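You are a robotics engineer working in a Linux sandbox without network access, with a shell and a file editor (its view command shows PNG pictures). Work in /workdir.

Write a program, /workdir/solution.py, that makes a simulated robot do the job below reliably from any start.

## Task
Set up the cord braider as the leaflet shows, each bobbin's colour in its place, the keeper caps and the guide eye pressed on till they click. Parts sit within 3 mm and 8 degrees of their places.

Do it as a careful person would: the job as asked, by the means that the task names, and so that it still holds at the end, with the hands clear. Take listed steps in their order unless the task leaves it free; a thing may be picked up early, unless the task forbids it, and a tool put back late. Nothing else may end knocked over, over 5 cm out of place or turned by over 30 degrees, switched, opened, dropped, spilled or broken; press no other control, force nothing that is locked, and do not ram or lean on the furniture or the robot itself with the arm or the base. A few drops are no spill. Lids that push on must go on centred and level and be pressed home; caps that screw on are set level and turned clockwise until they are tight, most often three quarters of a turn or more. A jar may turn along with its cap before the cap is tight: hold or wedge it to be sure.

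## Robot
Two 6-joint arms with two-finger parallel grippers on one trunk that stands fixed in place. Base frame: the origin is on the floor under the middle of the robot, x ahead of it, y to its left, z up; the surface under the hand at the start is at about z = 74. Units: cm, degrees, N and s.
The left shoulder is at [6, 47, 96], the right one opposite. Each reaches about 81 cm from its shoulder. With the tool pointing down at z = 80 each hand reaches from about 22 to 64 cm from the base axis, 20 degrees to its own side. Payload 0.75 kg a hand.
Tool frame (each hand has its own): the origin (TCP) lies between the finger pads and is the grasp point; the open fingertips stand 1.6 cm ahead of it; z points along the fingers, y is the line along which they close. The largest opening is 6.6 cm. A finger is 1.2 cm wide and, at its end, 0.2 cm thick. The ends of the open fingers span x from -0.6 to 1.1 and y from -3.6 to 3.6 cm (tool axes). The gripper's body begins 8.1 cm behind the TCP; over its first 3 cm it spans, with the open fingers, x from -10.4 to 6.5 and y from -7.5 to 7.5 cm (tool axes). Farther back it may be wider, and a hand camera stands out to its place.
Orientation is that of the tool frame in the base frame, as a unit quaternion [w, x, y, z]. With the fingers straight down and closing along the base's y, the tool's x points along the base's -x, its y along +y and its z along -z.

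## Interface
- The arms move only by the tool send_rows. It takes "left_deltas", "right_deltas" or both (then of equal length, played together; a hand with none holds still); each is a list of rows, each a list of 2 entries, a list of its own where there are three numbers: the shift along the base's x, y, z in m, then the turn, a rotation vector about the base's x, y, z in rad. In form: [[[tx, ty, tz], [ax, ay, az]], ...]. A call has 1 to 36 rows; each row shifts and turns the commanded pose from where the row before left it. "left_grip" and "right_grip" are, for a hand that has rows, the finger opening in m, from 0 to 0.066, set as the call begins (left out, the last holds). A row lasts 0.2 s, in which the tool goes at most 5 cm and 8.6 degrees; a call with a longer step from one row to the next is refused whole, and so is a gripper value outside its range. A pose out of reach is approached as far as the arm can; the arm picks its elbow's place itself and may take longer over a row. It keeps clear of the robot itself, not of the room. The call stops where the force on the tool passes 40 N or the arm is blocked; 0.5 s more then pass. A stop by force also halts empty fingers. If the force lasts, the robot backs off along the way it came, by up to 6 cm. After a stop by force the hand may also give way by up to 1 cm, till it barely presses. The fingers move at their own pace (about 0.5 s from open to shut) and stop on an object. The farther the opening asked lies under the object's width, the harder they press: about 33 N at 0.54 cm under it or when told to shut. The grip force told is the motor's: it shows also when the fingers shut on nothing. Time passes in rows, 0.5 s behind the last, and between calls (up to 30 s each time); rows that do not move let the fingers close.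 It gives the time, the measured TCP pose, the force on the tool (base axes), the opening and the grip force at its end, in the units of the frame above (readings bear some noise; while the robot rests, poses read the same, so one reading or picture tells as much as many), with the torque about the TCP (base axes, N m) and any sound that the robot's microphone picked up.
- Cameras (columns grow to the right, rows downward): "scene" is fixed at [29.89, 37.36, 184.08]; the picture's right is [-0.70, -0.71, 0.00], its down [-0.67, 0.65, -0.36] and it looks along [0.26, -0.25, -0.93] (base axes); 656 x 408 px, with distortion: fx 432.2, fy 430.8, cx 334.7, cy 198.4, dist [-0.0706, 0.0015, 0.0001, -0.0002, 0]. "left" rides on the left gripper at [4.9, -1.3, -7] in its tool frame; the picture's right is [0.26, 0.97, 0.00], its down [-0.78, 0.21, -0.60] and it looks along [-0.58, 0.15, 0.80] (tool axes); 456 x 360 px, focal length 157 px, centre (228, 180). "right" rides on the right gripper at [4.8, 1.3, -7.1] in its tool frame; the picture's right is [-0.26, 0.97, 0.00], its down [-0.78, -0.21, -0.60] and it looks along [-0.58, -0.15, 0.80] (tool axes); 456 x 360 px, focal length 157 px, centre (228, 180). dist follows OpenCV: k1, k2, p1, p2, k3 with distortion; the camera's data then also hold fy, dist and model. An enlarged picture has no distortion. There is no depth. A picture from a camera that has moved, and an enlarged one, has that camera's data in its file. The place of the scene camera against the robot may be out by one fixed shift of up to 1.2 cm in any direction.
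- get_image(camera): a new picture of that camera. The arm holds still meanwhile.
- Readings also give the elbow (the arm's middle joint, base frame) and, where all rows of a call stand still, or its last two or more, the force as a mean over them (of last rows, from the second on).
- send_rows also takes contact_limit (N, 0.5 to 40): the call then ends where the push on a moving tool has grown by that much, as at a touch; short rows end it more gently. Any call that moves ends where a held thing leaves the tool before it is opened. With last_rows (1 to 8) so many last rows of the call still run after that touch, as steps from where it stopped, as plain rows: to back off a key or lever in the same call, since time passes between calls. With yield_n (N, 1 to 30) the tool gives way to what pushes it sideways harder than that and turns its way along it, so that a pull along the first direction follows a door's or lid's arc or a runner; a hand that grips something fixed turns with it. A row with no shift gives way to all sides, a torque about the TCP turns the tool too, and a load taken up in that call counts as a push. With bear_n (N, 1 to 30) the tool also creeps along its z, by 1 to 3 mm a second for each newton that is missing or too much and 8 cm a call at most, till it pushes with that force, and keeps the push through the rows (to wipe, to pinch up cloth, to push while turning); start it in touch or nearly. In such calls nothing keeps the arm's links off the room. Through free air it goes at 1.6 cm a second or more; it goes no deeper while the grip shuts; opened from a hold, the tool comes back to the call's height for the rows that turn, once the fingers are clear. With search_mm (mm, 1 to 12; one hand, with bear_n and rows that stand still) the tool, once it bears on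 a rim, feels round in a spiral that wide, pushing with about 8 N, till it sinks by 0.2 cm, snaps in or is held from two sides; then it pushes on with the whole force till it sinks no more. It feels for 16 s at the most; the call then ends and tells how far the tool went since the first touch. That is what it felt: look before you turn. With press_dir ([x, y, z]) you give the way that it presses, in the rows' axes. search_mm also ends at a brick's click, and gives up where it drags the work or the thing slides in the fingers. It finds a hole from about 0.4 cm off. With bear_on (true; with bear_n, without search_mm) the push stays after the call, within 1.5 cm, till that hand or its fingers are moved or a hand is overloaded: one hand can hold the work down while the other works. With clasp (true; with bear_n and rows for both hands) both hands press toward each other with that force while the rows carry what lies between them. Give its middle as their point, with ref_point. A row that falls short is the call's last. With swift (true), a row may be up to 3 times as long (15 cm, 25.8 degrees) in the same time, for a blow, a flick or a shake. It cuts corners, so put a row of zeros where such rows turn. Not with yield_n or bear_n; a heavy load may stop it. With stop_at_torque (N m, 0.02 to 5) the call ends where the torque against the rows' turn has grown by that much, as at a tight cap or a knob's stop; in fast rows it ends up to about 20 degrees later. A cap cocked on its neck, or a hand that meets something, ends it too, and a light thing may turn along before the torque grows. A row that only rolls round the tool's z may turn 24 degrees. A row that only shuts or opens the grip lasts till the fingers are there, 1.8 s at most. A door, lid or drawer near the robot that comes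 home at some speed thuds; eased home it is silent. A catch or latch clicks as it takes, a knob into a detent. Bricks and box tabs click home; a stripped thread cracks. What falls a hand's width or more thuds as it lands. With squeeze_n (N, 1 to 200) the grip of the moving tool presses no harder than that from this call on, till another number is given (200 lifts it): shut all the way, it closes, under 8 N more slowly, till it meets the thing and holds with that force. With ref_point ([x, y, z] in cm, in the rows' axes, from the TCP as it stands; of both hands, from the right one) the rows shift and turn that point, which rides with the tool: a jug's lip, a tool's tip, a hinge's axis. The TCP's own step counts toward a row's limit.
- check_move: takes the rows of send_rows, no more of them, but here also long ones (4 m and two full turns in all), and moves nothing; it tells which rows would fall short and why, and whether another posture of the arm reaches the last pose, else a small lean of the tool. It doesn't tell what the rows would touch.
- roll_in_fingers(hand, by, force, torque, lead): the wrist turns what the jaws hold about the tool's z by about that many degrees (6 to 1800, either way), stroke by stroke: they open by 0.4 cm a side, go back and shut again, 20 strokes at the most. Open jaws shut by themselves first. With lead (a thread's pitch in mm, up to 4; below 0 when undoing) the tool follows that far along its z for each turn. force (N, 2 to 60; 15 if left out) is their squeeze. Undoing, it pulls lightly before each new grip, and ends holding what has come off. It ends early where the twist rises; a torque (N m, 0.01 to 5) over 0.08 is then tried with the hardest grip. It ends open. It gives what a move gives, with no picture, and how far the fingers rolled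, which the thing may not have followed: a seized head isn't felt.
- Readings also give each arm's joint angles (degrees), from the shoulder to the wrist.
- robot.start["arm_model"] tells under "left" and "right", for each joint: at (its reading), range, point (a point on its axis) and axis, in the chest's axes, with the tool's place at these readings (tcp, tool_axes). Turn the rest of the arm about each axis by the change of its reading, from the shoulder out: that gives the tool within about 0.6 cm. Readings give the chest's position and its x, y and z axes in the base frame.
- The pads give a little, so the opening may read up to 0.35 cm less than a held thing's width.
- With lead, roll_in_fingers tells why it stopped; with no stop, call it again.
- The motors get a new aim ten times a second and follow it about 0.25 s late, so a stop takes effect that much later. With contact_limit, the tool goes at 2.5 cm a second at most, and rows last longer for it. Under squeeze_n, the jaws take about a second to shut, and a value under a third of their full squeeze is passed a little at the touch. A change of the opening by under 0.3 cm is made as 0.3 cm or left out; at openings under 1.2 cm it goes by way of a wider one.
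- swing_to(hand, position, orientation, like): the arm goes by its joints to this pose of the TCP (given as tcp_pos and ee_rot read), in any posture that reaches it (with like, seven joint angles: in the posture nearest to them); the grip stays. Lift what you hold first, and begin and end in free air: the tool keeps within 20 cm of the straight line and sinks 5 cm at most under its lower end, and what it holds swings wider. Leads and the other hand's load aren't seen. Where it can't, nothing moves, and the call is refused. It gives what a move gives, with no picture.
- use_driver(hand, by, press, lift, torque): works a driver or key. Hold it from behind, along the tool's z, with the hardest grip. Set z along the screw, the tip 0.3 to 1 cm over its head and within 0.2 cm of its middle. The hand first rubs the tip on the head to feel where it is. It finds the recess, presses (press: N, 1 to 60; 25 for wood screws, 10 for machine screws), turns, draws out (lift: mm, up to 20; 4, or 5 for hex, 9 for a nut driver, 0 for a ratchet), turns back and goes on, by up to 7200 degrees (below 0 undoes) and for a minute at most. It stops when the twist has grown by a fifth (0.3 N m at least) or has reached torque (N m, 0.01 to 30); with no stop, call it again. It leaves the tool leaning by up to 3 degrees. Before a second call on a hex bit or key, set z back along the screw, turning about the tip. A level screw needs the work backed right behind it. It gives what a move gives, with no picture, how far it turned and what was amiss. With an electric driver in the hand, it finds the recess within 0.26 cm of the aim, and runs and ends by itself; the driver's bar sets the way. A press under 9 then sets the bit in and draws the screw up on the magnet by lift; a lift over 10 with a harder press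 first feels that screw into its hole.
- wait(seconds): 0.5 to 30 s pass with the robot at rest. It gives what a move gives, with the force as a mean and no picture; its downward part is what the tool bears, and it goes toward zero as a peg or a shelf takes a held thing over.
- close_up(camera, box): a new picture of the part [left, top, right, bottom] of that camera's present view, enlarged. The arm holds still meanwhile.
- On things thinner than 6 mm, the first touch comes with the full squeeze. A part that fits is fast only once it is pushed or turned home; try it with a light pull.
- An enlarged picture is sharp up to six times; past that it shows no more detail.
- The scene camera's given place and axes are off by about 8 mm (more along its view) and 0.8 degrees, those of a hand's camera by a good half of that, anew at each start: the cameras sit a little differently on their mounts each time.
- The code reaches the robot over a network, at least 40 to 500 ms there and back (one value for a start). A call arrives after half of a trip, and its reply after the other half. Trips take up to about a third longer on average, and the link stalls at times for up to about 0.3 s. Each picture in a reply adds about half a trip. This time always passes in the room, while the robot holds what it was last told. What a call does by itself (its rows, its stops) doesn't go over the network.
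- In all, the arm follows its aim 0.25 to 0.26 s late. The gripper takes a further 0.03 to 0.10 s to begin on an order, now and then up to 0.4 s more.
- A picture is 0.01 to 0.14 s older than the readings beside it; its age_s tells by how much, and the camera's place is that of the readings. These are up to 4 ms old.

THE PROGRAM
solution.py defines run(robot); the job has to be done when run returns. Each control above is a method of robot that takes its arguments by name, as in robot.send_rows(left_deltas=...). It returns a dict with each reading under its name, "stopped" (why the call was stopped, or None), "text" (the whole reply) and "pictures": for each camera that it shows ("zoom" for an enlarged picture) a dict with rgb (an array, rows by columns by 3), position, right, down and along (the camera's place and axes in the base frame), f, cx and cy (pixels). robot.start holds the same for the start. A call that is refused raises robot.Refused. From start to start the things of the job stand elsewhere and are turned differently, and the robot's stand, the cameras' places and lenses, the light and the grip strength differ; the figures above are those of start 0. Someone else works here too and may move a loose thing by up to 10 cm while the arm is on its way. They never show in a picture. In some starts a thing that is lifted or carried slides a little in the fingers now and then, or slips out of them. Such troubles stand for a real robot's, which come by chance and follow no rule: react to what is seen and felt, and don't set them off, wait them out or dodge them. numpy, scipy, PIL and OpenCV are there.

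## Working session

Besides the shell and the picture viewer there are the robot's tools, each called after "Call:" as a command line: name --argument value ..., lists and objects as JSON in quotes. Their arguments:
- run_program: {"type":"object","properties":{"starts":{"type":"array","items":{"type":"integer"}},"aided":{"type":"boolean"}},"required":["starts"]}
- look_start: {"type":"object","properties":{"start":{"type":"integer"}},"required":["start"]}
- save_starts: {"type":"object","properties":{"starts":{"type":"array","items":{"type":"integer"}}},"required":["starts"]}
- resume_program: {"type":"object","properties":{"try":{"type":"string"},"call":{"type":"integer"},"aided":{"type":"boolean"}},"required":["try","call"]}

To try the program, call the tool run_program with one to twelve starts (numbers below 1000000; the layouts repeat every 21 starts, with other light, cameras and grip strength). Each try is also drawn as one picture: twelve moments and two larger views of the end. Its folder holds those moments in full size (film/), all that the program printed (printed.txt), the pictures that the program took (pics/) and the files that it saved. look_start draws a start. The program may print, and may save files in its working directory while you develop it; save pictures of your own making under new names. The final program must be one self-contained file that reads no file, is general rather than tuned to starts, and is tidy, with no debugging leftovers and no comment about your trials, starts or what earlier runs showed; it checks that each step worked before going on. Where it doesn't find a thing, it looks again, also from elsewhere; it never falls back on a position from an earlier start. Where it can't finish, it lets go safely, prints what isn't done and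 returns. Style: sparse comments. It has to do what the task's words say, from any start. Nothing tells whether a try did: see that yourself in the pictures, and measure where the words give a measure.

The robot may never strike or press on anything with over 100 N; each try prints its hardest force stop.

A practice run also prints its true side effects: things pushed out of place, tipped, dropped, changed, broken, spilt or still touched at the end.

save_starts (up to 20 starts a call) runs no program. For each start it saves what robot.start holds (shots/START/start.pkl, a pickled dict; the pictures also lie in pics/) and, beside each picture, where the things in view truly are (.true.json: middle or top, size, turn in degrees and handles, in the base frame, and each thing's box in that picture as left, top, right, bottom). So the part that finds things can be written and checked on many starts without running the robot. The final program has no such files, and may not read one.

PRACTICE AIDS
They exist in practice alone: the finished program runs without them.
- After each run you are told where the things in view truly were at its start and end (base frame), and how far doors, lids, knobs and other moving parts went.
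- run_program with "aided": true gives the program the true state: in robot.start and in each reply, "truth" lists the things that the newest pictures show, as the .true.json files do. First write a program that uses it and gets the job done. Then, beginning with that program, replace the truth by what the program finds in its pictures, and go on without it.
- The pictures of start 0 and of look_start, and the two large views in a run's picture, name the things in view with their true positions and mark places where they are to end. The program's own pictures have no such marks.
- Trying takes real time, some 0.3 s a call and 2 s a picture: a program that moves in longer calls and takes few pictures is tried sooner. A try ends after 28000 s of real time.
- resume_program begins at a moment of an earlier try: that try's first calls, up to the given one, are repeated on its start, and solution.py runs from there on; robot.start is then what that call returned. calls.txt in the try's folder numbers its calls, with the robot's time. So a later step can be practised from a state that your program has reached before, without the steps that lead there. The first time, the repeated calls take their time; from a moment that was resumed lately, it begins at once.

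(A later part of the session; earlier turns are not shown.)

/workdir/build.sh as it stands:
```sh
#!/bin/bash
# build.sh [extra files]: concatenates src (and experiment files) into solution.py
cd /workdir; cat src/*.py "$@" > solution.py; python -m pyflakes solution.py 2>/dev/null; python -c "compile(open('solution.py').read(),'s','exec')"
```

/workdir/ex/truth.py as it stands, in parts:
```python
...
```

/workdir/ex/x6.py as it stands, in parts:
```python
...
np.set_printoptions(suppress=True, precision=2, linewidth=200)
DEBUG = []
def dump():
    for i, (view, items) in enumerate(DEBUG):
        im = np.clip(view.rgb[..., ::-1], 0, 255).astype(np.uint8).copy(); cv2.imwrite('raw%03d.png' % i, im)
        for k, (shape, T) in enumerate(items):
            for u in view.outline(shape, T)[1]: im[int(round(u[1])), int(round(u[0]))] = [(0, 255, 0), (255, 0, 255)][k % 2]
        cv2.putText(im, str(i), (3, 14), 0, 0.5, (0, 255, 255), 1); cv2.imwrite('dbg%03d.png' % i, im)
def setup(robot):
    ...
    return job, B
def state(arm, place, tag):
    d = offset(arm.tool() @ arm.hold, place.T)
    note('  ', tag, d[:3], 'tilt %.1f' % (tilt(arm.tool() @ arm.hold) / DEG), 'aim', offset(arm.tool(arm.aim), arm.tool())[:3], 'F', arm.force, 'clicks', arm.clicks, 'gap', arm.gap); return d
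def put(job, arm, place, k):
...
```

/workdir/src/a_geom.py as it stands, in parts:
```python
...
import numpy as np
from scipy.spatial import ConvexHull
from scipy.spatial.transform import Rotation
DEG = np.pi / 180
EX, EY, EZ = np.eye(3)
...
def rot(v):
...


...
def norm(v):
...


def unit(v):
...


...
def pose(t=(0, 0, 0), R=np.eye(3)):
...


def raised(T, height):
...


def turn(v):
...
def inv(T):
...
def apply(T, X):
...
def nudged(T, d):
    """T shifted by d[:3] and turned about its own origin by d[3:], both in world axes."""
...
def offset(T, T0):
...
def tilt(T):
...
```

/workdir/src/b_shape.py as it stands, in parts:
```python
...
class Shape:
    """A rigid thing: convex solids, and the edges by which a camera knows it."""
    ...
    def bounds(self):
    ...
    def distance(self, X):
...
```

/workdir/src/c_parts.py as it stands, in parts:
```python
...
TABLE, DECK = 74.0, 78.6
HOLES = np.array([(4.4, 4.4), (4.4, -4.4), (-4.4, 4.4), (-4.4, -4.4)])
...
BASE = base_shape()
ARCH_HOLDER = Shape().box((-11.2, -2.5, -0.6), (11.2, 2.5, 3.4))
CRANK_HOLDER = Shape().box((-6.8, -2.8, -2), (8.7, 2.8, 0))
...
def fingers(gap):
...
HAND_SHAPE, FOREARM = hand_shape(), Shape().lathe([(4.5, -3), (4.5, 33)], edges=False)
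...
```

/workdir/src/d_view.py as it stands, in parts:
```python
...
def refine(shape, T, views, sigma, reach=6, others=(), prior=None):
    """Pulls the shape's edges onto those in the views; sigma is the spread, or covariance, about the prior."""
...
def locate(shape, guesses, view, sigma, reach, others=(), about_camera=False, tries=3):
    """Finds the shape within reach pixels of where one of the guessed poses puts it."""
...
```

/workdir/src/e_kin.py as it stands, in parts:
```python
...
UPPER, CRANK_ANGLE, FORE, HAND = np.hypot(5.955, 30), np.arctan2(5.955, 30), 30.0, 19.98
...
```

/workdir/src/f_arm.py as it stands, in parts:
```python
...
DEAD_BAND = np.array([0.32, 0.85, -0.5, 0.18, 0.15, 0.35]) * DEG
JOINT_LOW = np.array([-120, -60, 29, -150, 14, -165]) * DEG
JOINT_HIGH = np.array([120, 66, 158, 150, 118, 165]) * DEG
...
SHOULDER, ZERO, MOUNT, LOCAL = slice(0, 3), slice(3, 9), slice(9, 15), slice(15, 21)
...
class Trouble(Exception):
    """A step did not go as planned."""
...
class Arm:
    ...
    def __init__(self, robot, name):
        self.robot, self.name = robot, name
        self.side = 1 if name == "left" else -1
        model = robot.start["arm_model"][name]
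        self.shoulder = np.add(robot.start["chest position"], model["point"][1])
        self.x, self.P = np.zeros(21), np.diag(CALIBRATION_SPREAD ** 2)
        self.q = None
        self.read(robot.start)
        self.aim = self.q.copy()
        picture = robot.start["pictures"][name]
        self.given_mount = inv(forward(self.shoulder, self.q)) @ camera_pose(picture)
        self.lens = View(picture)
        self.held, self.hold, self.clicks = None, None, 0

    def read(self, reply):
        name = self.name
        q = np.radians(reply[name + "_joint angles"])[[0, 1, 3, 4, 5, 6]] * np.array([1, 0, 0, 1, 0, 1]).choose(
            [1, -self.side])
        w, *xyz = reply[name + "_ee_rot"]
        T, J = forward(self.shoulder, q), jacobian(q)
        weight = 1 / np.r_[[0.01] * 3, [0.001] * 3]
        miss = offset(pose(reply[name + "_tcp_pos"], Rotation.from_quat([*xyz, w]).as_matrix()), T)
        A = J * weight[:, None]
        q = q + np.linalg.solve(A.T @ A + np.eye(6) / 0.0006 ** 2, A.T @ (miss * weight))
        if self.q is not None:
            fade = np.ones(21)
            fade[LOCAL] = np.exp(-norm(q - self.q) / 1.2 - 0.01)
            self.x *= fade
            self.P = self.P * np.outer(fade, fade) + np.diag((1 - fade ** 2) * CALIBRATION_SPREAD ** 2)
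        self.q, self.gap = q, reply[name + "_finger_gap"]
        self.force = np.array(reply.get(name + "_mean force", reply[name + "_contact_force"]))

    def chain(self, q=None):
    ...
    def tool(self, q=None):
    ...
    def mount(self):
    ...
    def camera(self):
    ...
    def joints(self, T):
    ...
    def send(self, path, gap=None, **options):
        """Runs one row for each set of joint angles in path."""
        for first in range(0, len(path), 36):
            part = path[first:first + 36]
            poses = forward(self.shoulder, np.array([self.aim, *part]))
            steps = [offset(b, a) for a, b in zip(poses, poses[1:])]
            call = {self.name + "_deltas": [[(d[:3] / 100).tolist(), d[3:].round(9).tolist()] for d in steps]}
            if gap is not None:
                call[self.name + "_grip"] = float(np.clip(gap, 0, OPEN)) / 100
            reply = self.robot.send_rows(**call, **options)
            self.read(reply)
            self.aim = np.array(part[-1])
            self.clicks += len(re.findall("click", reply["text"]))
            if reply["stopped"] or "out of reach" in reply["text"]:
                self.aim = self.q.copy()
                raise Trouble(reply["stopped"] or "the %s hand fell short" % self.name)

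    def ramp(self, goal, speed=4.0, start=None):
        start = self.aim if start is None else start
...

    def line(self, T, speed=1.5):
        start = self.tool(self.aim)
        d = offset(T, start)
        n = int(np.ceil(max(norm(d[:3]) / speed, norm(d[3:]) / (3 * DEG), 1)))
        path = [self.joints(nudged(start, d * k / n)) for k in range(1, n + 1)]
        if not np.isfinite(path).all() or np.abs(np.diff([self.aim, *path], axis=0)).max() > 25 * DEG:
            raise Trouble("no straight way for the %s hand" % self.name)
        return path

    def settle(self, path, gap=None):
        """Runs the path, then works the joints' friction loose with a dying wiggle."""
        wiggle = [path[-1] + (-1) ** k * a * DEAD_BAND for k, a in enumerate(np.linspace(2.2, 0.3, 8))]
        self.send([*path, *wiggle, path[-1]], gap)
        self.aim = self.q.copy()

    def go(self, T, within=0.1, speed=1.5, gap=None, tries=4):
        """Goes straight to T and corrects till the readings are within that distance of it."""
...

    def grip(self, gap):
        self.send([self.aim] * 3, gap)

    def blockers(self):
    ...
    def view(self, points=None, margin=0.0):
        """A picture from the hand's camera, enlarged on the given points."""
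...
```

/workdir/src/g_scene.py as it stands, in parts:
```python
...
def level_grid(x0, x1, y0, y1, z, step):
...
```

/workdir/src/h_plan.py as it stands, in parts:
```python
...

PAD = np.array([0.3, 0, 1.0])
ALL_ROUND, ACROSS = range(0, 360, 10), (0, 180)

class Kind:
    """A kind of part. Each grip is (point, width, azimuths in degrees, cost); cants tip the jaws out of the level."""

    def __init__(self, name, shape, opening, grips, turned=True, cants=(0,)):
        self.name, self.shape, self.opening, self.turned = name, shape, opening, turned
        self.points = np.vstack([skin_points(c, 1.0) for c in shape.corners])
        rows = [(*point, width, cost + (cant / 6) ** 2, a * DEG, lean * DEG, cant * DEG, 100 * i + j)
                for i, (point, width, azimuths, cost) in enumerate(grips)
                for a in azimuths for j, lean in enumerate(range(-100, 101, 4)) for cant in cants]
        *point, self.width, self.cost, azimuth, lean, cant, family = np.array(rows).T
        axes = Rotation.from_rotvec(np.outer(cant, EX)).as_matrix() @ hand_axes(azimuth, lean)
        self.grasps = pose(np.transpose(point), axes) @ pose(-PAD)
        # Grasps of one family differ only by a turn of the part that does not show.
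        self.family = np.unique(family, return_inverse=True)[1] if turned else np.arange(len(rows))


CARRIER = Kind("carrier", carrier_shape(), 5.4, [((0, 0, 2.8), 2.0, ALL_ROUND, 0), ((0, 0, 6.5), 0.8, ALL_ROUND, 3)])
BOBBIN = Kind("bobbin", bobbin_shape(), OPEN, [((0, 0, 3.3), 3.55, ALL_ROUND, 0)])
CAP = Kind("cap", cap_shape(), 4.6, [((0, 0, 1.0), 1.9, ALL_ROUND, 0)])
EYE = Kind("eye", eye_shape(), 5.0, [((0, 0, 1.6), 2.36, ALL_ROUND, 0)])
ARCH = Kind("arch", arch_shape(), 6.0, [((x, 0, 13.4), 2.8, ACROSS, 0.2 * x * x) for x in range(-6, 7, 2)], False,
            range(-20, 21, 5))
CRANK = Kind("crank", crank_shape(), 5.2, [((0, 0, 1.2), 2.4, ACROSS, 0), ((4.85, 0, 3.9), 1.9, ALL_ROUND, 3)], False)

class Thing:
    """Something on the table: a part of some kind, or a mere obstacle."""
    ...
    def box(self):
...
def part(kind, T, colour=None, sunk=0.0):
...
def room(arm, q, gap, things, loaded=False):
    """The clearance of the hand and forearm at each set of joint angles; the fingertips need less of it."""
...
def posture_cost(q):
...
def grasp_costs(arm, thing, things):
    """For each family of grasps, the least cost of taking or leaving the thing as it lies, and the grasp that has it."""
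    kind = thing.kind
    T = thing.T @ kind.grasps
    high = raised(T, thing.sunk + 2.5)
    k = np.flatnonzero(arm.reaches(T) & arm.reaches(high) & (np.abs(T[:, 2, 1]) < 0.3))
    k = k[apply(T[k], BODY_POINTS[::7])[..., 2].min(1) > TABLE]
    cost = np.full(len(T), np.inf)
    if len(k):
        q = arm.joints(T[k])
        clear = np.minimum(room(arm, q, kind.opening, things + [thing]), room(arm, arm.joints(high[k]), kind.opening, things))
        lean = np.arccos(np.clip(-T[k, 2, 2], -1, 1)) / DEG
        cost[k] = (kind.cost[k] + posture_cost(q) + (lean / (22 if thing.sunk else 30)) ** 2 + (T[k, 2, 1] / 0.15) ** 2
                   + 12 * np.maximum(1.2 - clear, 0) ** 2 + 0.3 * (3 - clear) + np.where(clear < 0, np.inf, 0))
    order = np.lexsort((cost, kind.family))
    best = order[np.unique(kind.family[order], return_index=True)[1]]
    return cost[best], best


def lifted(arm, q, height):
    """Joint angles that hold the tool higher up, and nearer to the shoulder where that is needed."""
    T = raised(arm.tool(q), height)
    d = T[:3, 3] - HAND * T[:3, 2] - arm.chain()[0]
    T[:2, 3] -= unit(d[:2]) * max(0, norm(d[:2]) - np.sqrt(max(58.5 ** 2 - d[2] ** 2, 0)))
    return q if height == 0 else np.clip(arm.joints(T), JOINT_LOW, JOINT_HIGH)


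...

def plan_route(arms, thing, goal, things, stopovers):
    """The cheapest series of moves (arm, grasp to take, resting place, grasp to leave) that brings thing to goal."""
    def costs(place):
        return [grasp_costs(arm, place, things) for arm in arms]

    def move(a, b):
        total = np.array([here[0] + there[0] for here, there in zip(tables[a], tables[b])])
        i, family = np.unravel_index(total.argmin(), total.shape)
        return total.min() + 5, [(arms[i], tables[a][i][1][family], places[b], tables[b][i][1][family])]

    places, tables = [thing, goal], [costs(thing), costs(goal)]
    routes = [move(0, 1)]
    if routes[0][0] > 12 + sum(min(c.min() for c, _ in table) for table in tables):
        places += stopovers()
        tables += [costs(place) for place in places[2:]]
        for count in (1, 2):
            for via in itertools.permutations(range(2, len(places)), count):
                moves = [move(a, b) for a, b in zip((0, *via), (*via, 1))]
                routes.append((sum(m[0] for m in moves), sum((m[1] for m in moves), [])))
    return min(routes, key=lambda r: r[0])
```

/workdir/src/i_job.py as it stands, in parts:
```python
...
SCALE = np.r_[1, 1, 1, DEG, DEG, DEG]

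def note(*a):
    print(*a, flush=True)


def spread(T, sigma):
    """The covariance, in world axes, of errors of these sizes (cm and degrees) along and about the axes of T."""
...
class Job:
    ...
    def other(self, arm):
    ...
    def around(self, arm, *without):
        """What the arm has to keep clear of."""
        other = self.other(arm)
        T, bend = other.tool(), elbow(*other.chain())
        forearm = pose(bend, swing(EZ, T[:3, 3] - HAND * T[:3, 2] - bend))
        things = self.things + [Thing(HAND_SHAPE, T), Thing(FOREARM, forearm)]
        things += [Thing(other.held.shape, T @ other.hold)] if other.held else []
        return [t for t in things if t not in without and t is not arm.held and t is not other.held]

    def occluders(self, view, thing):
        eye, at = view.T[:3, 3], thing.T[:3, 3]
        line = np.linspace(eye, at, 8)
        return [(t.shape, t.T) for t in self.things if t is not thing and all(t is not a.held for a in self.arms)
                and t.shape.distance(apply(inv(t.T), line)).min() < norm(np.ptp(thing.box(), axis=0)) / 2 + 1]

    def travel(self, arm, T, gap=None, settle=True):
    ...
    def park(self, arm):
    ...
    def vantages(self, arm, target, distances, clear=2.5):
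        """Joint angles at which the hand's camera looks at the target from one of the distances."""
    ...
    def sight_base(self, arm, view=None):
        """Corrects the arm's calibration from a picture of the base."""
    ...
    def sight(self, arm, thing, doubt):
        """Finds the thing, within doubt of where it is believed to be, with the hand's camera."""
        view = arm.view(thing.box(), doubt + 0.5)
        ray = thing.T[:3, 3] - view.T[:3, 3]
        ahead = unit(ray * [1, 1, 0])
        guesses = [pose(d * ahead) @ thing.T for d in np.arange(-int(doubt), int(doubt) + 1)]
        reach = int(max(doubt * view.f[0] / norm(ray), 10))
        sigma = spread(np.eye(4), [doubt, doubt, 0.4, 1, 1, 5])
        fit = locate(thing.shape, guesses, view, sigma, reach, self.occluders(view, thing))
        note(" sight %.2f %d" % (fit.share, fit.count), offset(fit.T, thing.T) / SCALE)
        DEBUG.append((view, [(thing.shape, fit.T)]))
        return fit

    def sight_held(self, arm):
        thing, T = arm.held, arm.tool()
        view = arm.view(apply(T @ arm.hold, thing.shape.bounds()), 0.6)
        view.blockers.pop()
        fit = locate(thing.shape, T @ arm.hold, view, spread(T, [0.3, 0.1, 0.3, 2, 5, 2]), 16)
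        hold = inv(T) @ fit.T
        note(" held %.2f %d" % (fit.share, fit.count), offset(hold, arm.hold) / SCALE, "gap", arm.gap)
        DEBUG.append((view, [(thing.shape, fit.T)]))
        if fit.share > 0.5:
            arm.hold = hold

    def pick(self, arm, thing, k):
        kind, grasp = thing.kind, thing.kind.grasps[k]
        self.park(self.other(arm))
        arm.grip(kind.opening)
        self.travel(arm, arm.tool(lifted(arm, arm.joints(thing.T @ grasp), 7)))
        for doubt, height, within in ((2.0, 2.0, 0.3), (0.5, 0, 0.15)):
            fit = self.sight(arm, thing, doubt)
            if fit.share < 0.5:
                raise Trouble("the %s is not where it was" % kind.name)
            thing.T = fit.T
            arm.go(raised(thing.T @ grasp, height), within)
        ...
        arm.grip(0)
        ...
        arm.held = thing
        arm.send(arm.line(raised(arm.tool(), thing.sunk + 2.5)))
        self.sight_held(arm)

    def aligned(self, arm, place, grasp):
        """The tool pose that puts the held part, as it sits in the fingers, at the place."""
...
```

```bash
cd /workdir
python - <<'E'
s=open('src/c_parts.py').read()
s=s.replace("ARCH_HOLDER =","STAND = Shape().box((-20, -70, TABLE), (17.6, 70, 83.4), False)\nARCH_HOLDER =")
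open('src/c_parts.py','w').write(s)
s=open('src/f_arm.py').read()
s=s.replace('''    def grip(self, gap):''','''    def creep(self, T, learn=0.7):
        """Eases toward T, leading each joint by as much as it has been lagging."""
        goal, band = self.joints(T), np.abs(DEAD_BAND)
        way = np.clip((goal - self.q) / (0.12 * DEG), -1, 1)
        lag = self.lead + learn * (self.aim - self.q - self.lead)
        self.lead = lag + way * np.maximum(0.7 * band - lag * np.sign(way), 0)
        self.follow(T)

    def follow(self, T, speed=0.5):
        path = self.line(T, speed, self.aim - self.lead)
        self.send([q + self.lead for q in path + path[-1:] * 2])

    def grip(self, gap):''')
s=s.replace('''    def line(self, T, speed=1.5):
        start = self.tool(self.aim)
''','''    def line(self, T, speed=1.5, start=None):
        start = self.tool(self.aim if start is None else start)
''')
s=s.replace('''        self.send([*path, *wiggle, path[-1]], gap)
        self.aim = self.q.copy()
''','''        self.send([*path, *wiggle, path[-1]], gap)
        self.aim, self.lead = self.q.copy(), np.zeros(6)
''')
s=s.replace("        self.aim = self.q.copy()\n        picture","        self.aim, self.lead = self.q.copy(), np.zeros(6)\n        picture")
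s=s.replace('''            self.clicks += len(re.findall("click", reply["text"]))
''','''            self.clicks += len(re.findall("click", reply["text"]))
            extra = [l for l in reply["text"].split("\\n") if not l.startswith(("left_", "right_", "chest", "time")) and "allow a turn" not in l]
            if extra:
                note("  TEXT", extra)
''')
open('src/f_arm.py','w').write(s)
s=open('src/i_job.py').read()
s=s.replace("Thing(FOREARM, forearm)]","Thing(FOREARM, forearm), self.stand(arm)]")
s=s.replace('''    def occluders(''','''    def stand(self, arm):
        return Thing(STAND, pose(arm.x[SHOULDER]))

    def occluders(''')
a=s.index('    def sight_held'); b=s.index('    def pick')
s=s[:a]+'''    def sight_held(self, arm, observer=None):
        """Finds how the part sits in the fingers."""
        thing, T = arm.held, arm.tool()
        views = [arm.view(apply(T @ arm.hold, thing.shape.bounds()), 0.6)]
        views[0].blockers.pop()
        sigma = spread(T, [0.3, 0.1, 0.3, 2, 5, 2])
        fit = locate(thing.shape, T @ arm.hold, views[0], sigma, 16)
        if observer:
            views.append(observer.view(np.vstack([apply(fit.T, thing.shape.bounds()), self.base.box()]), 0))
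            self.sight_base(observer, views[1])
            views[1].T = observer.camera()
            views[1].blockers.append((fingers(arm.gap), inv(views[1].T) @ T))
            others = self.occluders(views[1], Thing(thing.shape, fit.T))
            fit = refine(thing.shape, fit.T, views, sigma + spread(T, [0.2] * 3 + [0] * 3), 12, others)
        hold = inv(T) @ fit.T
        note(" held %.2f %d" % (fit.share, fit.count), offset(hold, arm.hold) / SCALE, "gap", arm.gap)
        DEBUG.extend((v, [(thing.shape, fit.T)]) for v in views)
        if fit.share > 0.5:
            arm.hold = hold

    def observe(self, observer, arm, place):
        """Brings the free hand to where its camera sees the foot of the held part from the side."""
        target = place.T[:3, 3] + 6 * EZ
        q = self.vantages(observer, target, (20, 24, 28, 33, 38), 4 - 1.1)
        if len(q) == 0:
            return None
        eyes = (observer.tool(q) @ observer.mount())[:, :3, 3]
        ray = unit(target - eyes)
        cost = posture_cost(q) + norm(target - eyes) / 8 + 3 * np.abs(ray @ place.T[:3, 0]) + 8 * (ray[:, 2] + 0.45) ** 2
        self.travel(observer, observer.tool(q[cost.argmin()]), settle=False)
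        return observer

'''+s[b:]
s+='''    def put(self, arm, place, k):
        thing, grasp = arm.held, place.kind.grasps[k]
        self.travel(arm, raised(self.aligned(arm, place, grasp), place.sunk + 2.3))
        observer = self.observe(self.other(arm), arm, place) if thing.kind is ARCH else None

        def state(tag):
            d = offset(arm.tool() @ arm.hold, place.T)
            note("  ", tag, d[:3], "tilt %.1f" % (tilt(arm.tool() @ arm.hold) / DEG), "aim", offset(arm.tool(arm.aim), arm.tool())[:3], "F", arm.force, "gap", arm.gap)
            return d

        for attempt in range(4):
            for _ in range(2):
                if place.sunk:
                    self.sight_base(arm)
                if thing.kind is EYE and place.sunk:
                    arch = next(t for t in self.things if t.kind is ARCH)
                    fit = self.sight(arm, arch, 0.5)
                    place.T = fit.T @ pose((0, 0, 12.9))
                self.sight_held(arm, observer)
                goal = self.aligned(arm, place, grasp)
                miss = offset(raised(goal, place.sunk + 2.0), arm.tool())
                arm.go(raised(goal, place.sunk + 2.0), 0.12)
                if norm(miss[:2]) < 0.5 and norm(miss[3:]) < 2 * DEG:
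                    break
            for height in (1.1, 0.45):
                arm.creep(raised(goal, place.sunk + height))
                state("creep")
            arm.creep(raised(goal, max(place.sunk - 0.9, -0.4)), 0.5)
            if state("enter")[2] < place.sunk - 0.3 or not place.sunk:
                break
            arm.settle(arm.line(raised(goal, place.sunk + 2.0)))
        else:
            raise Trouble("the %s does not go in" % thing.kind.name)
        arm.follow(raised(goal, -0.5))
        state("home")
        if thing.kind in (CAP, EYE) and place.sunk:
            PRESS(self, arm, goal, state)
        arm.send(arm.ramp(arm.q))
        state("relaxed")
        thing.T, thing.sunk, arm.held = place.T, place.sunk, None
        arm.grip(thing.kind.opening)
        arm.settle(arm.line(raised(arm.tool(), min(place.sunk + 2.5, 4))))
        fit = self.sight(arm, thing, 0.5)
        if not place.sunk:
            thing.T = fit.T

    def spare_places(self, thing, goal, free):
        """Where the part can be left for a new grasp."""
        kind = thing.kind
        if kind is CARRIER:
            return [g for g in free if g is not goal]
        if kind is CRANK:
            return [part(CRANK, goal.T @ turn(k * np.pi / 2 * EZ), sunk=goal.sunk) for k in (1, 2, 3)]
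        if kind is ARCH:
            return [part(ARCH, goal.T @ turn(np.pi * EZ), sunk=goal.sunk)][:0]
        X = level_grid(26, 45, -30, 31, TABLE, 1.5).reshape(-1, 3)
        clear = np.min([t.shape.distance(apply(inv(t.T), X + 0.8 * EZ)) for t in self.things if t is not thing], 0)
        far = np.array([norm(X[:, :2] - a.shoulder[:2]) for a in self.arms]).max(0)
        cost = np.maximum(far, 57) - 3 * np.minimum(clear, 8) + np.where(clear < 3.5, np.inf, 0)
        places = []
        while len(places) < 3 and np.isfinite(cost.min()):
            places.append(part(kind, pose(X[cost.argmin()])))
            cost[norm(X - X[cost.argmin()]) < 7] = np.inf
        return places

    def route(self, thing, goal, free):
        things = [t for t in self.things if t is not thing] + [self.stand(self.arms[0])]
        goals = [goal] + [part(ARCH, goal.T @ turn(np.pi * EZ), sunk=goal.sunk)] * (thing.kind is ARCH)
        return min((plan_route(self.arms, thing, g, things, lambda: self.spare_places(thing, goal, free)) for g in goals),
                   key=lambda r: r[0])

    def move(self, thing, route):
        for arm, take, place, leave in route:
            note(arm.name, thing.kind.name, thing.T[:3, 3], "->", place.T[:3, 3], "lean %.0f" % np.degrees(np.arccos(-thing.kind.grasps[take][2, 2])), "t", arm.time)
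            self.pick(arm, thing, take)
            self.put(arm, place, leave)

    def steps(self):
        B = self.base.T
        far_first = sorted(HOLES, key=lambda h: -norm(apply(B, (*h, 0)) - self.arms[0].shoulder))
        return [[part(CARRIER, B @ pose((*h, -1.6)), sunk=1.6) for h in far_first],
                [part(BOBBIN, B @ pose((*h, 1.6)), c, 6.3) for h, c in zip(HOLES, ("blue", "red", "red", "gold"))],
                [part(CAP, B @ pose((*h, 6.8)), sunk=1.1) for h in HOLES],
                [part(ARCH, B @ pose((0, 0, 0.1), rot(-np.pi / 2 * EZ)), sunk=3.0)],
                [part(EYE, B @ pose((0, 0, 13.0)), sunk=0.8)],
                [part(CRANK, B @ pose((0, -16.4, -0.5), rot(np.pi * EZ)), sunk=2.05)]]


'''
open('src/i_job.py','w').write(s)
s=open('src/f_arm.py').read()
s=s.replace("        self.q, self.gap = q, reply[name + \"_finger_gap\"]","        self.q, self.gap, self.time = q, reply[name + \"_finger_gap\"], reply[\"time_s\"]")
open('src/f_arm.py','w').write(s)
s=open('ex/x6.py').read()
open('ex/xcommon.py','w').write(s[:s.index('def state')])
E
cat > ex/x8.py <<'E'
LOG = []; N = [0]
def PRESS(job, arm, goal, state):
    N[0] += 1; arm.clicks = 0
    if N[0] % 2:
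        for h in (-1, -1.5, -2, -2.6, -3.2, -4, -5):
            arm.follow(raised(goal, h)); state('press %.1f' % h); LOG.append((arm.q.copy(), arm.aim.copy(), arm.force, h))
            if arm.clicks or arm.force[2] > 30: break
    else:
        for f in (8, 14, 20, 28):
            arm.send([arm.aim] * 5, bear_n=f, press_dir=[0, 0, -1]); state('bear %d' % f)
            if arm.clicks: break
def run(robot):
    try:
        job, B = setup(robot); done = []
        for goals in job.steps():
            for goal in goals:
                free = [g for g in goals if g not in done]
                c = [(*job.route(t, goal, free), t) for t in job.things if t.kind is goal.kind and t.colour == goal.colour and t not in done]
                cost, route, t = min(c, key=lambda r: r[0]); note('cost %.1f' % cost)
                if np.isfinite(cost): job.move(t, route)
                done += [goal, t]
        for a in job.arms: job.park(a)
        job.scene.view(job.base.box(), 6)
    finally:
        dump(); pickle.dump(LOG, open('log.pkl', 'wb'))
E
sed -i 's/\[:3, 3\], "->"/[:3, 3], "->"/' src/i_job.py
python - <<'E'
s=open('/workdir/ex/xcommon.py').read()
s=s.replace("cv2.imwrite('raw%03d.png' % i, im)","RAW.append((cv2.imencode('.jpg', im, [1, 96])[1], view.f, view.centre, view.T, [T for _, T in items]))")
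s=s.replace("cv2.imwrite('dbg%03d.png' % i, im)","cv2.imwrite('dbg%03d.jpg' % i, im, [1, 93])\n    pickle.dump(RAW, open('raw.pkl', 'wb'))").replace("DEBUG = []","DEBUG = []; RAW = []")
open('/workdir/ex/xcommon.py','w').write(s)
s=open('/workdir/src/i_job.py').read()
s=s.replace('note(" sight %.2f %d" % (fit.share, fit.count)','note(" sight #%d %.2f %d" % (len(DEBUG), fit.share, fit.count)').replace('note(" held %.2f %d" % (fit.share, fit.count)','note(" held #%d %.2f %d" % (len(DEBUG), fit.share, fit.count)')
open('/workdir/src/i_job.py','w').write(s)
E
./build.sh ex/truth.py ex/xcommon.py ex/x8.py
```

```text
(no output)
```

Call:
run_program --starts '[15]' --aided true

```text
start 15: the program crashed; ended at 273 s after 138 calls; force stops 0; side effects: br carrier1 is still touched; picture: runs/011_start15/film.png
truly, at the start (base frame, cm): bobbin carrier middle [62.9, 14.7, 78.7], turned 149.0 degrees; red cord bobbin middle [62.7, -9.8, 76.6], turned 74.0 degrees; bobbin carrier middle [71.6, 39.8, 78.7], turned -168.0 degrees; gold cord bobbin middle [32.8, -41.6, 76.6], turned -91.0 degrees; bobbin carrier middle [33.5, 26.9, 78.7], turned -55.0 degrees; red cord bobbin middle [37.0, 0.9, 76.6], turned 83.0 degrees; bobbin carrier middle [40.8, 47.1, 78.7], turned -95.0 degrees; blue cord bobbin middle [50.4, -20.0, 76.6], turned 155.0 degrees; guide arch middle [58.9, 36.9, 81.4], turned -87.0 degrees; hand crank middle [63.0, -23.9, 78.5], turned -89.0 degrees; keeper cap middle [51.2, -28.7, 74.7], turned -111.0 degrees; keeper cap middle [45.2, -31.9, 74.7], turned 60.0 degrees; keeper cap middle [39.7, -24.2, 74.7], turned 78.0 degrees; keeper cap middle [46.2, -44.2, 74.7], turned -117.0 degrees; ceramic guide eye middle [42.3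, -17.3, 74.9], turned -159.0 degrees; crank holder middle [63.0, -22.8, 75.8], turned -89.0 degrees
truly, at the end (base frame, cm): bobbin carrier middle [44.5, 2.6, 81.8], turned 97.0 degrees; red cord bobbin middle [62.7, -9.8, 76.6], turned 74.0 degrees; bobbin carrier middle [71.4, 39.6, 80.0], turned -164.0 degrees; gold cord bobbin middle [32.8, -41.6, 76.6], turned -91.0 degrees; bobbin carrier middle [53.3, 11.4, 81.8], turned -88.0 degrees; red cord bobbin middle [37.0, 0.9, 76.6], turned 83.0 degrees; bobbin carrier middle [53.3, 2.6, 81.8], turned -176.0 degrees; blue cord bobbin middle [50.4, -20.0, 76.6], turned 155.0 degrees; guide arch middle [58.9, 36.9, 81.4], turned -87.0 degrees; hand crank middle [63.0, -23.9, 78.5], turned -89.0 degrees; keeper cap middle [51.2, -28.7, 74.7], turned -111.0 degrees; keeper cap middle [45.2, -31.9, 74.7], turned 60.0 degrees; keeper cap middle [39.7, -24.2, 74.7], turned 78.0 degrees; keeper cap middle [46.2, -44.2, 74.7], turned -117.0 degrees; ceramic guide eye middle [42.3, -17.3, 74.9], turned -159.0 degrees; arch holder middle [58.9, 36.9, 76.0], turned -87.0 degrees
  -0.  ] tilt 0.6 aim [-0.55  0.16 -2.22] F [ 3.42 -1.54 10.91] gap 1.83
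   relaxed [ 0.08 -0.04 -0.02] tilt 0.9 aim [-0.03  0.02  0.02] F [ 9.7 -7.   0.6] gap 1.83
 sight #12 0.87 317 [ 0.08 -0.1  -0.01 -0.19 -0.1   0.01]
cost 7.8
left carrier [62.9  14.7  73.95] -> [43.5  2.4 77. ] lean 24 t 199.5
 sight #13 0.90 354 [-1.03 -0.15  0.04 -0.13 -0.05  0.  ]
 sight #14 0.83 349 [-0.05  0.09  0.02  0.22  0.46 -0.04]
 at grasp [ 0.06 -0.05  0.15 -0.01 -0.18  0.01]
 gap 1.83 2.0
 held #15 0.82 301 [-0.01 -0.    0.1   0.14  0.29 -0.06] gap 1.83
 base 0.93 499 [-0.06  0.03 -0.08  0.13  0.32  0.06]
 held #16 0.80 300 [ 0.02  0.    0.13 -0.01 -0.5   0.02] gap 1.83
   creep [-0.13 -0.05  3.06] tilt 0.3 aim [ 0.01  0.29 -1.16] F [ 0.39 -1.55  1.2 ] gap 1.83
   creep [-0.07  0.01  2.11] tilt 0.1 aim [ 0.18  0.18 -0.91] F [-2.73  2.19  0.64] gap 1.83
   enter [0.06 0.07 0.64] tilt 0.1 aim [-0.26  0.29 -1.18] F [ 1.04 -0.97  1.02] gap 1.83
   home [ 0.09  0.02 -0.05] tilt 0.6 aim [-0.28  0.33 -1.69] F [ 0.57 -0.54  5.8 ] gap 1.83
   relaxed [ 0.06  0.   -0.07] tilt 0.6 aim [0.03 0.01 0.02] F [ 6.  -6.  -2.1] gap 1.83
 sight #17 0.79 304 [ 0.03 -0.02 -0.05  0.02  0.27 -0.03]
cost 8.4
left carrier [71.6  39.8  73.95] -> [43.43 11.2  77.  ] lean 28 t 247.6
 sight #18 0.92 355 [-1.   -0.21  0.31 -0.11 -0.7   0.  ]
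 sight #19 0.83 350 [-0.02  0.09 -0.    0.04  0.18  0.04]
 at grasp [-0.   -0.11  0.1  -0.11  0.21  0.21]
 gap 1.83 2.0
 held #20 0.80 317 [ 0.23  0.    0.32  0.13  1.35 -0.08] gap 1.83
Traceback (most recent call last):
  File "solution.py", line 1239, in run
    if np.isfinite(cost): job.move(t, route)
                          ~~~~~~~~^^^^^^^^^^
  File "solution.py", line 1173, in move
    self.put(arm, place, leave)
    ~~~~~~~~^^^^^^^^^^^^^^^^^^^
  File "solution.py", line 1100, in put
    self.travel(arm, raised(self.aligned(arm, place, grasp), place.sunk + 2.3))
    ~~~~~~~~~~~^^^^^^^^^^^^^^^^^^^^^^^^^^^^^^^^^^^^^^^^^^^^^^^^^^^^^^^^^^^^^^^^
  File "solution.py", line 961, in travel
    for corner in free_way(arm, goal, self.around(arm)):
                  ~~~~~~~~^^^^^^^^^^^^^^^^^^^^^^^^^^^^^
  File "solution.py", line 887, in free_way
    raise Trouble("no free way for the %s hand" % arm.name)
<run_path>.Trouble: no free way for the left hand
```

```bash
cd /workdir; python - <<'E'
s=open('src/h_plan.py').read()
a=s.index('def lifted'); b=s.index('def plan_route')
s=s[:a]+'''def within_reach(arm, T):
    """Joint angles for the tool poses, each drawn toward the shoulder as far as is needed."""
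    d = T[..., :3, 3] - HAND * T[..., :3, 2] - arm.chain()[0]
    excess = np.maximum(norm(d[..., :2]) - np.sqrt(np.maximum(59 ** 2 - d[..., 2] ** 2, 0)), 0)
    return np.clip(arm.joints(pose(-unit(d * [1, 1, 0]) * excess[..., None]) @ T), JOINT_LOW, JOINT_HIGH)


def free_way(arm, goal, things):
    """Corner points, in joint angles, of a short and high way to the goal: a lazily checked road map."""
    ends, loaded, rng = np.array([arm.aim, goal]), arm.held is not None, np.random.default_rng(0)
    tools, at_ends = arm.tool(ends), room(arm, ends, arm.gap, things, loaded)
    hang = apply(arm.hold, arm.held.kind.points)[:, 2].max() if loaded else 1.6

    def lack(q):
        away = norm(arm.tool(q)[:, None, :3, 3] - tools[:, :3, 3])
        return np.minimum((at_ends - 0.25 + 0.1 * away).min(1), 2.5) - room(arm, q, arm.gap, things, loaded)

    poses, lacks = [raised(T, h) for T in tools for h in (3, 6, 10, 14, 19, 25)], {}
    for extra, allowed in ((0, 0), (40, 0), (60, 0.3), (0, 0.9)):
        poses += [nudged(raised(tools[i % 2], rng.uniform(3, 26)), rng.normal(0, [5, 7, 1, 0.2, 0.2, 0.4])) for i in range(extra)]
        nodes = np.vstack([ends, np.nan_to_num(within_reach(arm, np.array(poses)))])
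        tips, usable = arm.tool(nodes)[:, :3, 3], lack(nodes) <= allowed
        low = np.maximum(89 + hang - tips[:, 2], 0)
        steps = np.abs(nodes - nodes[:, None]) @ [45, 45, 35, 15, 15, 8]
        cost = (3 + 0.3 * steps + norm((tips - tips[:, None])[..., :2]) * (1 + 0.25 * (low + low[:, None])))
        cost *= usable & usable[:, None]
        while True:
            before, way = dijkstra(cost, indices=1, return_predecessors=True)[1], [0]
            if before[0] < 0:
                break
            while way[-1] != 1:
                way.append(before[way[-1]])
            for i, j in zip(way, way[1:]):
                if (i, j) not in lacks:
                    lacks[i, j] = lacks[j, i] = lack(np.linspace(nodes[i], nodes[j], int(steps[i, j] / 1.5) + 2)).max()
                if lacks[i, j] > allowed:
                    cost[i, j] = cost[j, i] = 0
                    break
            else:
                return nodes[way[1:]]
    raise Trouble("no free way for the %s hand" % arm.name)


'''+s[b:]
s=s.replace("(np.abs(T[:, 2, 1]) < 0.3)","(np.abs(T[:, 2, 1]) < 0.36)")
open('src/h_plan.py','w').write(s)
s=open('src/a_geom.py').read()
s=s.replace("from scipy.spatial import ConvexHull","from scipy.sparse.csgraph import dijkstra\nfrom scipy.spatial import ConvexHull")
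open('src/a_geom.py','w').write(s)
s=open('src/i_job.py').read()
s=s.replace("arm.tool(lifted(arm, arm.joints(thing.T @ grasp), 7))","arm.tool(within_reach(arm, raised(thing.T @ grasp, 6)))")
s=s.replace("        arm.send(arm.line(raised(arm.tool(), thing.sunk + 2.5)))\n","        arm.creep(raised(arm.tool(), thing.sunk + 2.5))\n")
s=s.replace('''        arm.send(arm.ramp(arm.q))
        state("relaxed")''','''        arm.follow(raised(goal, 0.3))
        state("relaxed")''')
open('src/i_job.py','w').write(s)
E
./build.sh ex/truth.py ex/xcommon.py ex/x8.py
```

```text
(no output)
```

Call:
run_program --starts '[15]' --aided true

```text
start 15: the program crashed; ended at 188 s after 91 calls; force stops 0; side effects: none; picture: runs/012_start15/film.png
truly, at the start (base frame, cm): bobbin carrier middle [62.9, 14.7, 78.7], turned 149.0 degrees; red cord bobbin middle [62.7, -9.8, 76.6], turned 74.0 degrees; bobbin carrier middle [71.6, 39.8, 78.7], turned -168.0 degrees; gold cord bobbin middle [32.8, -41.6, 76.6], turned -91.0 degrees; bobbin carrier middle [33.5, 26.9, 78.7], turned -55.0 degrees; red cord bobbin middle [37.0, 0.9, 76.6], turned 83.0 degrees; bobbin carrier middle [40.8, 47.1, 78.7], turned -95.0 degrees; blue cord bobbin middle [50.4, -20.0, 76.6], turned 155.0 degrees; guide arch middle [58.9, 36.9, 81.4], turned -87.0 degrees; hand crank middle [63.0, -23.9, 78.5], turned -89.0 degrees; keeper cap middle [51.2, -28.7, 74.7], turned -111.0 degrees; keeper cap middle [45.2, -31.9, 74.7], turned 60.0 degrees; keeper cap middle [39.7, -24.2, 74.7], turned 78.0 degrees; keeper cap middle [46.2, -44.2, 74.7], turned -117.0 degrees; ceramic guide eye middle [42.3, -17.3, 74.9], turned -159.0 degrees; crank holder middle [63.0, -22.8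, 75.8], turned -89.0 degrees
truly, at the end (base frame, cm): bobbin carrier middle [59.2, 14.0, 77.3], turned 124.0 degrees; red cord bobbin middle [62.7, -9.8, 76.6], turned 74.0 degrees; bobbin carrier middle [71.6, 39.8, 78.7], turned -168.0 degrees; gold cord bobbin middle [32.8, -41.6, 76.6], turned -91.0 degrees; bobbin carrier middle [53.3, 11.4, 81.8], turned -99.0 degrees; red cord bobbin middle [37.0, 0.9, 76.6], turned 83.0 degrees; bobbin carrier middle [53.3, 2.6, 81.8], turned -173.0 degrees; blue cord bobbin middle [50.4, -20.0, 76.6], turned 155.0 degrees; guide arch middle [58.9, 36.9, 81.4], turned -87.0 degrees; hand crank middle [63.0, -23.9, 78.5], turned -89.0 degrees; keeper cap middle [51.2, -28.7, 74.7], turned -111.0 degrees; keeper cap middle [45.2, -31.9, 74.7], turned 60.0 degrees; keeper cap middle [39.7, -24.2, 74.7], turned 78.0 degrees; keeper cap middle [46.2, -44.2, 74.7], turned -117.0 degrees; ceramic guide eye middle [42.3, -17.3, 74.9], turned -159.0 degrees; leaflet middle [81.2, 12.3, 87.3], turned -91.0 degrees
sight #5 0.76 303 [ 0.05 -0.03 -0.07  0.19  0.27 -0.04]
cost 6.0
left carrier [33.5  26.9  73.95] -> [52.23 11.27 77.  ] lean 4 t 119.0
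 sight #6 0.93 367 [-0.99 -0.17  0.21  0.34 -0.06 -0.01]
 sight #7 0.81 355 [ 0.07  0.06 -0.01  0.01 -0.12 -0.01]
 at grasp [ 0.12  0.01  0.07 -0.13 -0.27 -0.22]
 gap 1.87 2.0
 held #8 0.79 291 [ 0.01 -0.01 -0.    0.38  0.25 -0.03] gap 1.87
 base 0.93 562 [ 0.08 -0.11  0.14 -0.11  0.04 -0.19]
 held #9 0.79 289 [ 0.01  0.    0.01  0.09  0.45 -0.  ] gap 1.87
   creep [ 0.12 -0.1   3.11] tilt 0.6 aim [-0.26  0.25 -1.22] F [ 3.17 -2.39  0.8 ] gap 1.87
   creep [-0.06 -0.07  2.19] tilt 0.4 aim [-0.19  0.31 -1.41] F [ 0.6  -0.83  0.92] gap 1.87
   enter [-0.04  0.04  0.76] tilt 0.8 aim [-0.2   0.33 -1.64] F [ 2.92 -2.08  1.46] gap 1.87
   home [0.   0.03 0.02] tilt 0.9 aim [-0.27  0.36 -2.1 ] F [ 2.67 -1.89  6.63] gap 1.87
   relaxed [-0.    0.01  0.02] tilt 0.8 aim [-0.25  0.37 -1.3 ] F [-4.27  3.65 -0.87] gap 1.87
 sight #10 0.86 314 [-0.04 -0.04 -0.05  0.07  0.38  0.03]
cost 7.8
left carrier [62.9  14.7  73.95] -> [43.5  2.4 77. ] lean 24 t 171.1
 sight #11 0.89 357 [-1.01 -0.2   0.03 -0.05 -0.08 -0.  ]
 sight #12 0.81 349 [-0.01  0.07 -0.02  0.07  0.32 -0.04]
 at grasp [ 0.1   0.01 -0.1  -0.15 -0.18 -0.1 ]
 gap 3.24 2.0
  TEXT ['stopped in row 5 (left hand): the held thing left the tool; the commanded pose is now the measured one']
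Traceback (most recent call last):
  File "solution.py", line 1248, in run
    if np.isfinite(cost): job.move(t, route)
                          ~~~~~~~~^^^^^^^^^^
  File "solution.py", line 1181, in move
    self.pick(arm, thing, take)
    ~~~~~~~~~^^^^^^^^^^^^^^^^^^
  File "solution.py", line 1095, in pick
    arm.creep(raised(arm.tool(), thing.sunk + 2.5))
    ~~~~~~~~~^^^^^^^^^^^^^^^^^^^^^^^^^^^^^^^^^^^^^^
  File "solution.py", line 654, in creep
    self.follow(T)
    ~~~~~~~~~~~^^^
  File "solution.py", line 658, in follow
    self.send([q + self.lead for q in path + path[-1:] * 2])
    ~~~~~~~~~^^^^^^^^^^^^^^^^^^^^^^^^^^^^^^^^^^^^^^^^^^^^^^^
  File "solution.py", line 611, in send
    raise Trouble(reply["stopped"] or "the %s hand fell short" % self.name)
<run_path>.Trouble: stopped in row 5 (left hand): the held thing left the tool; the commanded pose is now the measured one
```

```bash
cd /workdir; python - <<'E'
s=open('src/h_plan.py').read()
s=s.replace('''PAD = np.array([0.3, 0, 1.0])
''','''PAD = np.array([0.3, 0, 1.0])
''')
s=s.replace('''    """A kind of part. Each grip is (point, width, azimuths in degrees, cost); cants tip the jaws out of the level."""''','''    """A kind of part. A grip is (lowest point of the fingertips, width, azimuths, cost); cants tip the jaws."""''')
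s=s.replace('''        self.grasps = pose(np.transpose(point), axes) @ pose(-PAD)''','''        point[2] = point[2] + 0.6 * np.cos(lean) + 0.7 * np.abs(np.sin(lean))
        self.grasps = pose(np.transpose(point), axes) @ pose(-PAD)''')
s=s.replace("((0, 0, 2.8), 2.0, ALL_ROUND, 0), ((0, 0, 6.5), 0.8","((0, 0, 2.35), 2.0, ALL_ROUND, 0), ((0, 0, 5.8), 0.8")
s=s.replace("((0, 0, 3.3), 3.55","((0, 0, 2.6), 3.85").replace("((0, 0, 1.0), 1.9","((0, 0, 0.36), 1.9").replace("((0, 0, 1.6), 2.36","((0, 0, 1.02), 2.36")
s=s.replace("((x, 0, 13.4), 2.8","((x, 0, 12.5), 2.8").replace("((0, 0, 1.2), 2.4","((0, 0, 0.5), 2.4").replace("((4.85, 0, 3.9), 1.9","((4.85, 0, 3.0), 1.9")
open('src/h_plan.py','w').write(s)
E
./build.sh ex/truth.py ex/xcommon.py ex/x8.py
```

```text
(no output)
```

Call:
run_program --starts '[15]' --aided true

```text
start 15: the program crashed; ended at 237 s after 112 calls; force stops 0; side effects: none; picture: runs/013_start15/film.png
truly, at the start (base frame, cm): bobbin carrier middle [62.9, 14.7, 78.7], turned 149.0 degrees; red cord bobbin middle [62.7, -9.8, 76.6], turned 74.0 degrees; bobbin carrier middle [71.6, 39.8, 78.7], turned -168.0 degrees; gold cord bobbin middle [32.8, -41.6, 76.6], turned -91.0 degrees; bobbin carrier middle [33.5, 26.9, 78.7], turned -55.0 degrees; red cord bobbin middle [37.0, 0.9, 76.6], turned 83.0 degrees; bobbin carrier middle [40.8, 47.1, 78.7], turned -95.0 degrees; blue cord bobbin middle [50.4, -20.0, 76.6], turned 155.0 degrees; guide arch middle [58.9, 36.9, 81.4], turned -87.0 degrees; hand crank middle [63.0, -23.9, 78.5], turned -89.0 degrees; keeper cap middle [51.2, -28.7, 74.7], turned -111.0 degrees; keeper cap middle [45.2, -31.9, 74.7], turned 60.0 degrees; keeper cap middle [39.7,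 -24.2, 74.7], turned 78.0 degrees; keeper cap middle [46.2, -44.2, 74.7], turned -117.0 degrees; ceramic guide eye middle [42.3, -17.3, 74.9], turned -159.0 degrees; crank holder middle [63.0, -22.8, 75.8], turned -89.0 degrees
truly, at the end (base frame, cm): bobbin carrier middle [51.3, 3.8, 79.8], turned 142.0 degrees; red cord bobbin middle [62.7, -9.8, 76.6], turned 74.0 degrees; bobbin carrier middle [71.6, 39.8, 78.7], turned -168.0 degrees; gold cord bobbin middle [32.8, -41.6, 76.6], turned -91.0 degrees; bobbin carrier middle [53.3, 11.4, 81.8], turned -69.0 degrees; red cord bobbin middle [37.0, 0.9, 76.6], turned 83.0 degrees; bobbin carrier middle [53.3, 2.6, 81.8], turned -175.0 degrees; blue cord bobbin middle [50.4, -20.0, 76.6], turned 155.0 degrees; guide arch middle [58.9, 36.9, 81.4], turned -87.0 degrees; hand crank middle [63.0, -23.9, 78.5], turned -89.0 degrees; keeper cap middle [51.2, -28.7, 74.7], turned -111.0 degrees; keeper cap middle [45.2, -31.9, 74.7], turned 60.0 degrees; keeper cap middle [39.7, -24.2, 74.7], turned 78.0 degrees; keeper cap middle [46.2, -44.2, 74.7], turned -117.0 degrees; ceramic guide eye middle [42.3, -17.3, 74.9], turned -159.0 degrees; leaflet middle [81.2, 12.3, 87.3], turned -91.0 degrees
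0.24  0.2  -0.16 -0.01  0.02]
 sight #8 0.92 353 [ 0.04  0.1   0.03  0.22  0.09 -0.04]
 at grasp [ 0.06  0.01 -0.    0.07 -0.08  0.12]
 gap 1.87 2.0
 held #9 0.84 288 [ 0.01 -0.06  0.    1.07  0.11 -0.15] gap 1.87
 base 0.95 495 [ 0.04 -0.08  0.15 -0.23  0.13 -0.12]
 held #10 0.78 288 [-0.01  0.01  0.   -0.07  0.04  0.02] gap 1.87
   creep [-0.14 -0.09  3.09] tilt 0.2 aim [ 0.05  0.38 -1.2 ] F [-4.4   2.8   0.01] gap 1.87
   creep [-0.01 -0.02  2.28] tilt 0.1 aim [-0.03  0.47 -1.42] F [ 0.9  -1.11  1.18] gap 1.87
   enter [0.   0.06 0.96] tilt 0.2 aim [-0.12  0.31 -1.56] F [ 1.69 -1.61  1.29] gap 1.87
   home [0.04 0.07 0.02] tilt 0.2 aim [-0.18  0.33 -1.82] F [-0.3   0.21  6.06] gap 1.87
   relaxed [0.02 0.07 0.01] tilt 0.2 aim [-0.15  0.32 -1.01] F [ 3.14 -2.99  1.49] gap 1.87
 sight #11 0.83 310 [ 0.02 -0.01 -0.03  0.25  0.27 -0.01]
cost 7.6
left carrier [62.9  14.7  73.95] -> [43.5  2.4 77. ] lean 24 t 202.1
 sight #12 0.89 355 [-0.99 -0.22  0.05 -0.05 -0.1  -0.01]
 sight #13 0.80 349 [-0.    0.04 -0.01 -0.    0.02 -0.01]
 at grasp [ 0.17  0.12  0.32  0.13 -0.11  0.38]
 gap 1.87 2.0
 held #14 0.69 318 [ 0.   -0.05 -0.01 -0.36 -2.1   0.17] gap 1.87
  TEXT ['stopped in row 9 (left hand): the held thing left the tool; the commanded pose is now the measured one']
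Traceback (most recent call last):
  File "solution.py", line 1249, in run
    if np.isfinite(cost): job.move(t, route)
                          ~~~~~~~~^^^^^^^^^^
  File "solution.py", line 1183, in move
    self.put(arm, place, leave)
    ~~~~~~~~^^^^^^^^^^^^^^^^^^^
  File "solution.py", line 1110, in put
    self.travel(arm, raised(self.aligned(arm, place, grasp), place.sunk + 2.3))
    ~~~~~~~~~~~^^^^^^^^^^^^^^^^^^^^^^^^^^^^^^^^^^^^^^^^^^^^^^^^^^^^^^^^^^^^^^^^
  File "solution.py", line 973, in travel
    (arm.settle if settle else arm.send)(path[1:], gap)
    ~~~~~~~~~~~~~~~~~~~~~~~~~~~~~~~~~~~~^^^^^^^^^^^^^^^
  File "solution.py", line 637, in settle
    self.send([*path, *wiggle, path[-1]], gap)
    ~~~~~~~~~^^^^^^^^^^^^^^^^^^^^^^^^^^^^^^^^^
  File "solution.py", line 611, in send
    raise Trouble(reply["stopped"] or "the %s hand fell short" % self.name)
<run_path>.Trouble: stopped in row 9 (left hand): the held thing left the tool; the commanded pose is now the measured one
```

```bash
cd /workdir; python - <<'E'
s=open('src/h_plan.py').read()
s=s.replace("((0, 0, 2.35), 2.0, ALL_ROUND, 0), ((0, 0, 5.8), 0.8, ALL_ROUND, 3)","((0, 0, 3.7), 0.8, ALL_ROUND, 0), ((0, 0, 5.6), 0.8, ALL_ROUND, 3)").replace("((0, 0, 2.6), 3.85","((0, 0, 2.4), 3.85")
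open('src/h_plan.py','w').write(s)
s=open('src/f_arm.py').read()
a=s.index('    def go('); b=s.index('    def creep')
s=s[:a]+'''    def go(self, T, within=0.1):
        """Goes straight to T and corrects till the readings are within that distance of it."""
        self.settle(self.line(T))
        for _ in range(5):
            miss = offset(T, self.tool())
            note("    go", miss / SCALE)
            if norm(miss[:3]) < within and norm(miss[3:]) < 0.8 * DEG + 0.1 * within:
                break
            self.creep(T)

'''+s[b:]
open('src/f_arm.py','w').write(s)
s=open('src/i_job.py').read()
s=s.replace("arm.go(raised(goal, place.sunk + 2.0), 0.12)","arm.settle(arm.line(raised(goal, place.sunk + 2.0)))")
s=s.replace("((2.0, 2.0, 0.3), (0.5, 0, 0.15))","((2.0, 1.5, 0.5), (0.5, 0, 0.14))")
open('src/i_job.py','w').write(s)
s=open('ex/x8.py').read()
s=s.replace("    finally:","    except Trouble as e: note('TROUBLE', e)\n    finally:").replace("dump(); ","dump(); note(('-' * 70 + '\\n') * 0); ")
open('ex/x8.py','w').write(s)
s=open('src/i_job.py').read()
s=s.replace('''def note(*a):
    print(*a, flush=True)''','''def note(*a):
    print(*a, file=open("notes.txt", "a"))''')
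open('src/i_job.py','w').write(s)
E
./build.sh ex/truth.py ex/xcommon.py ex/x8.py
```

```text
(no output)
```

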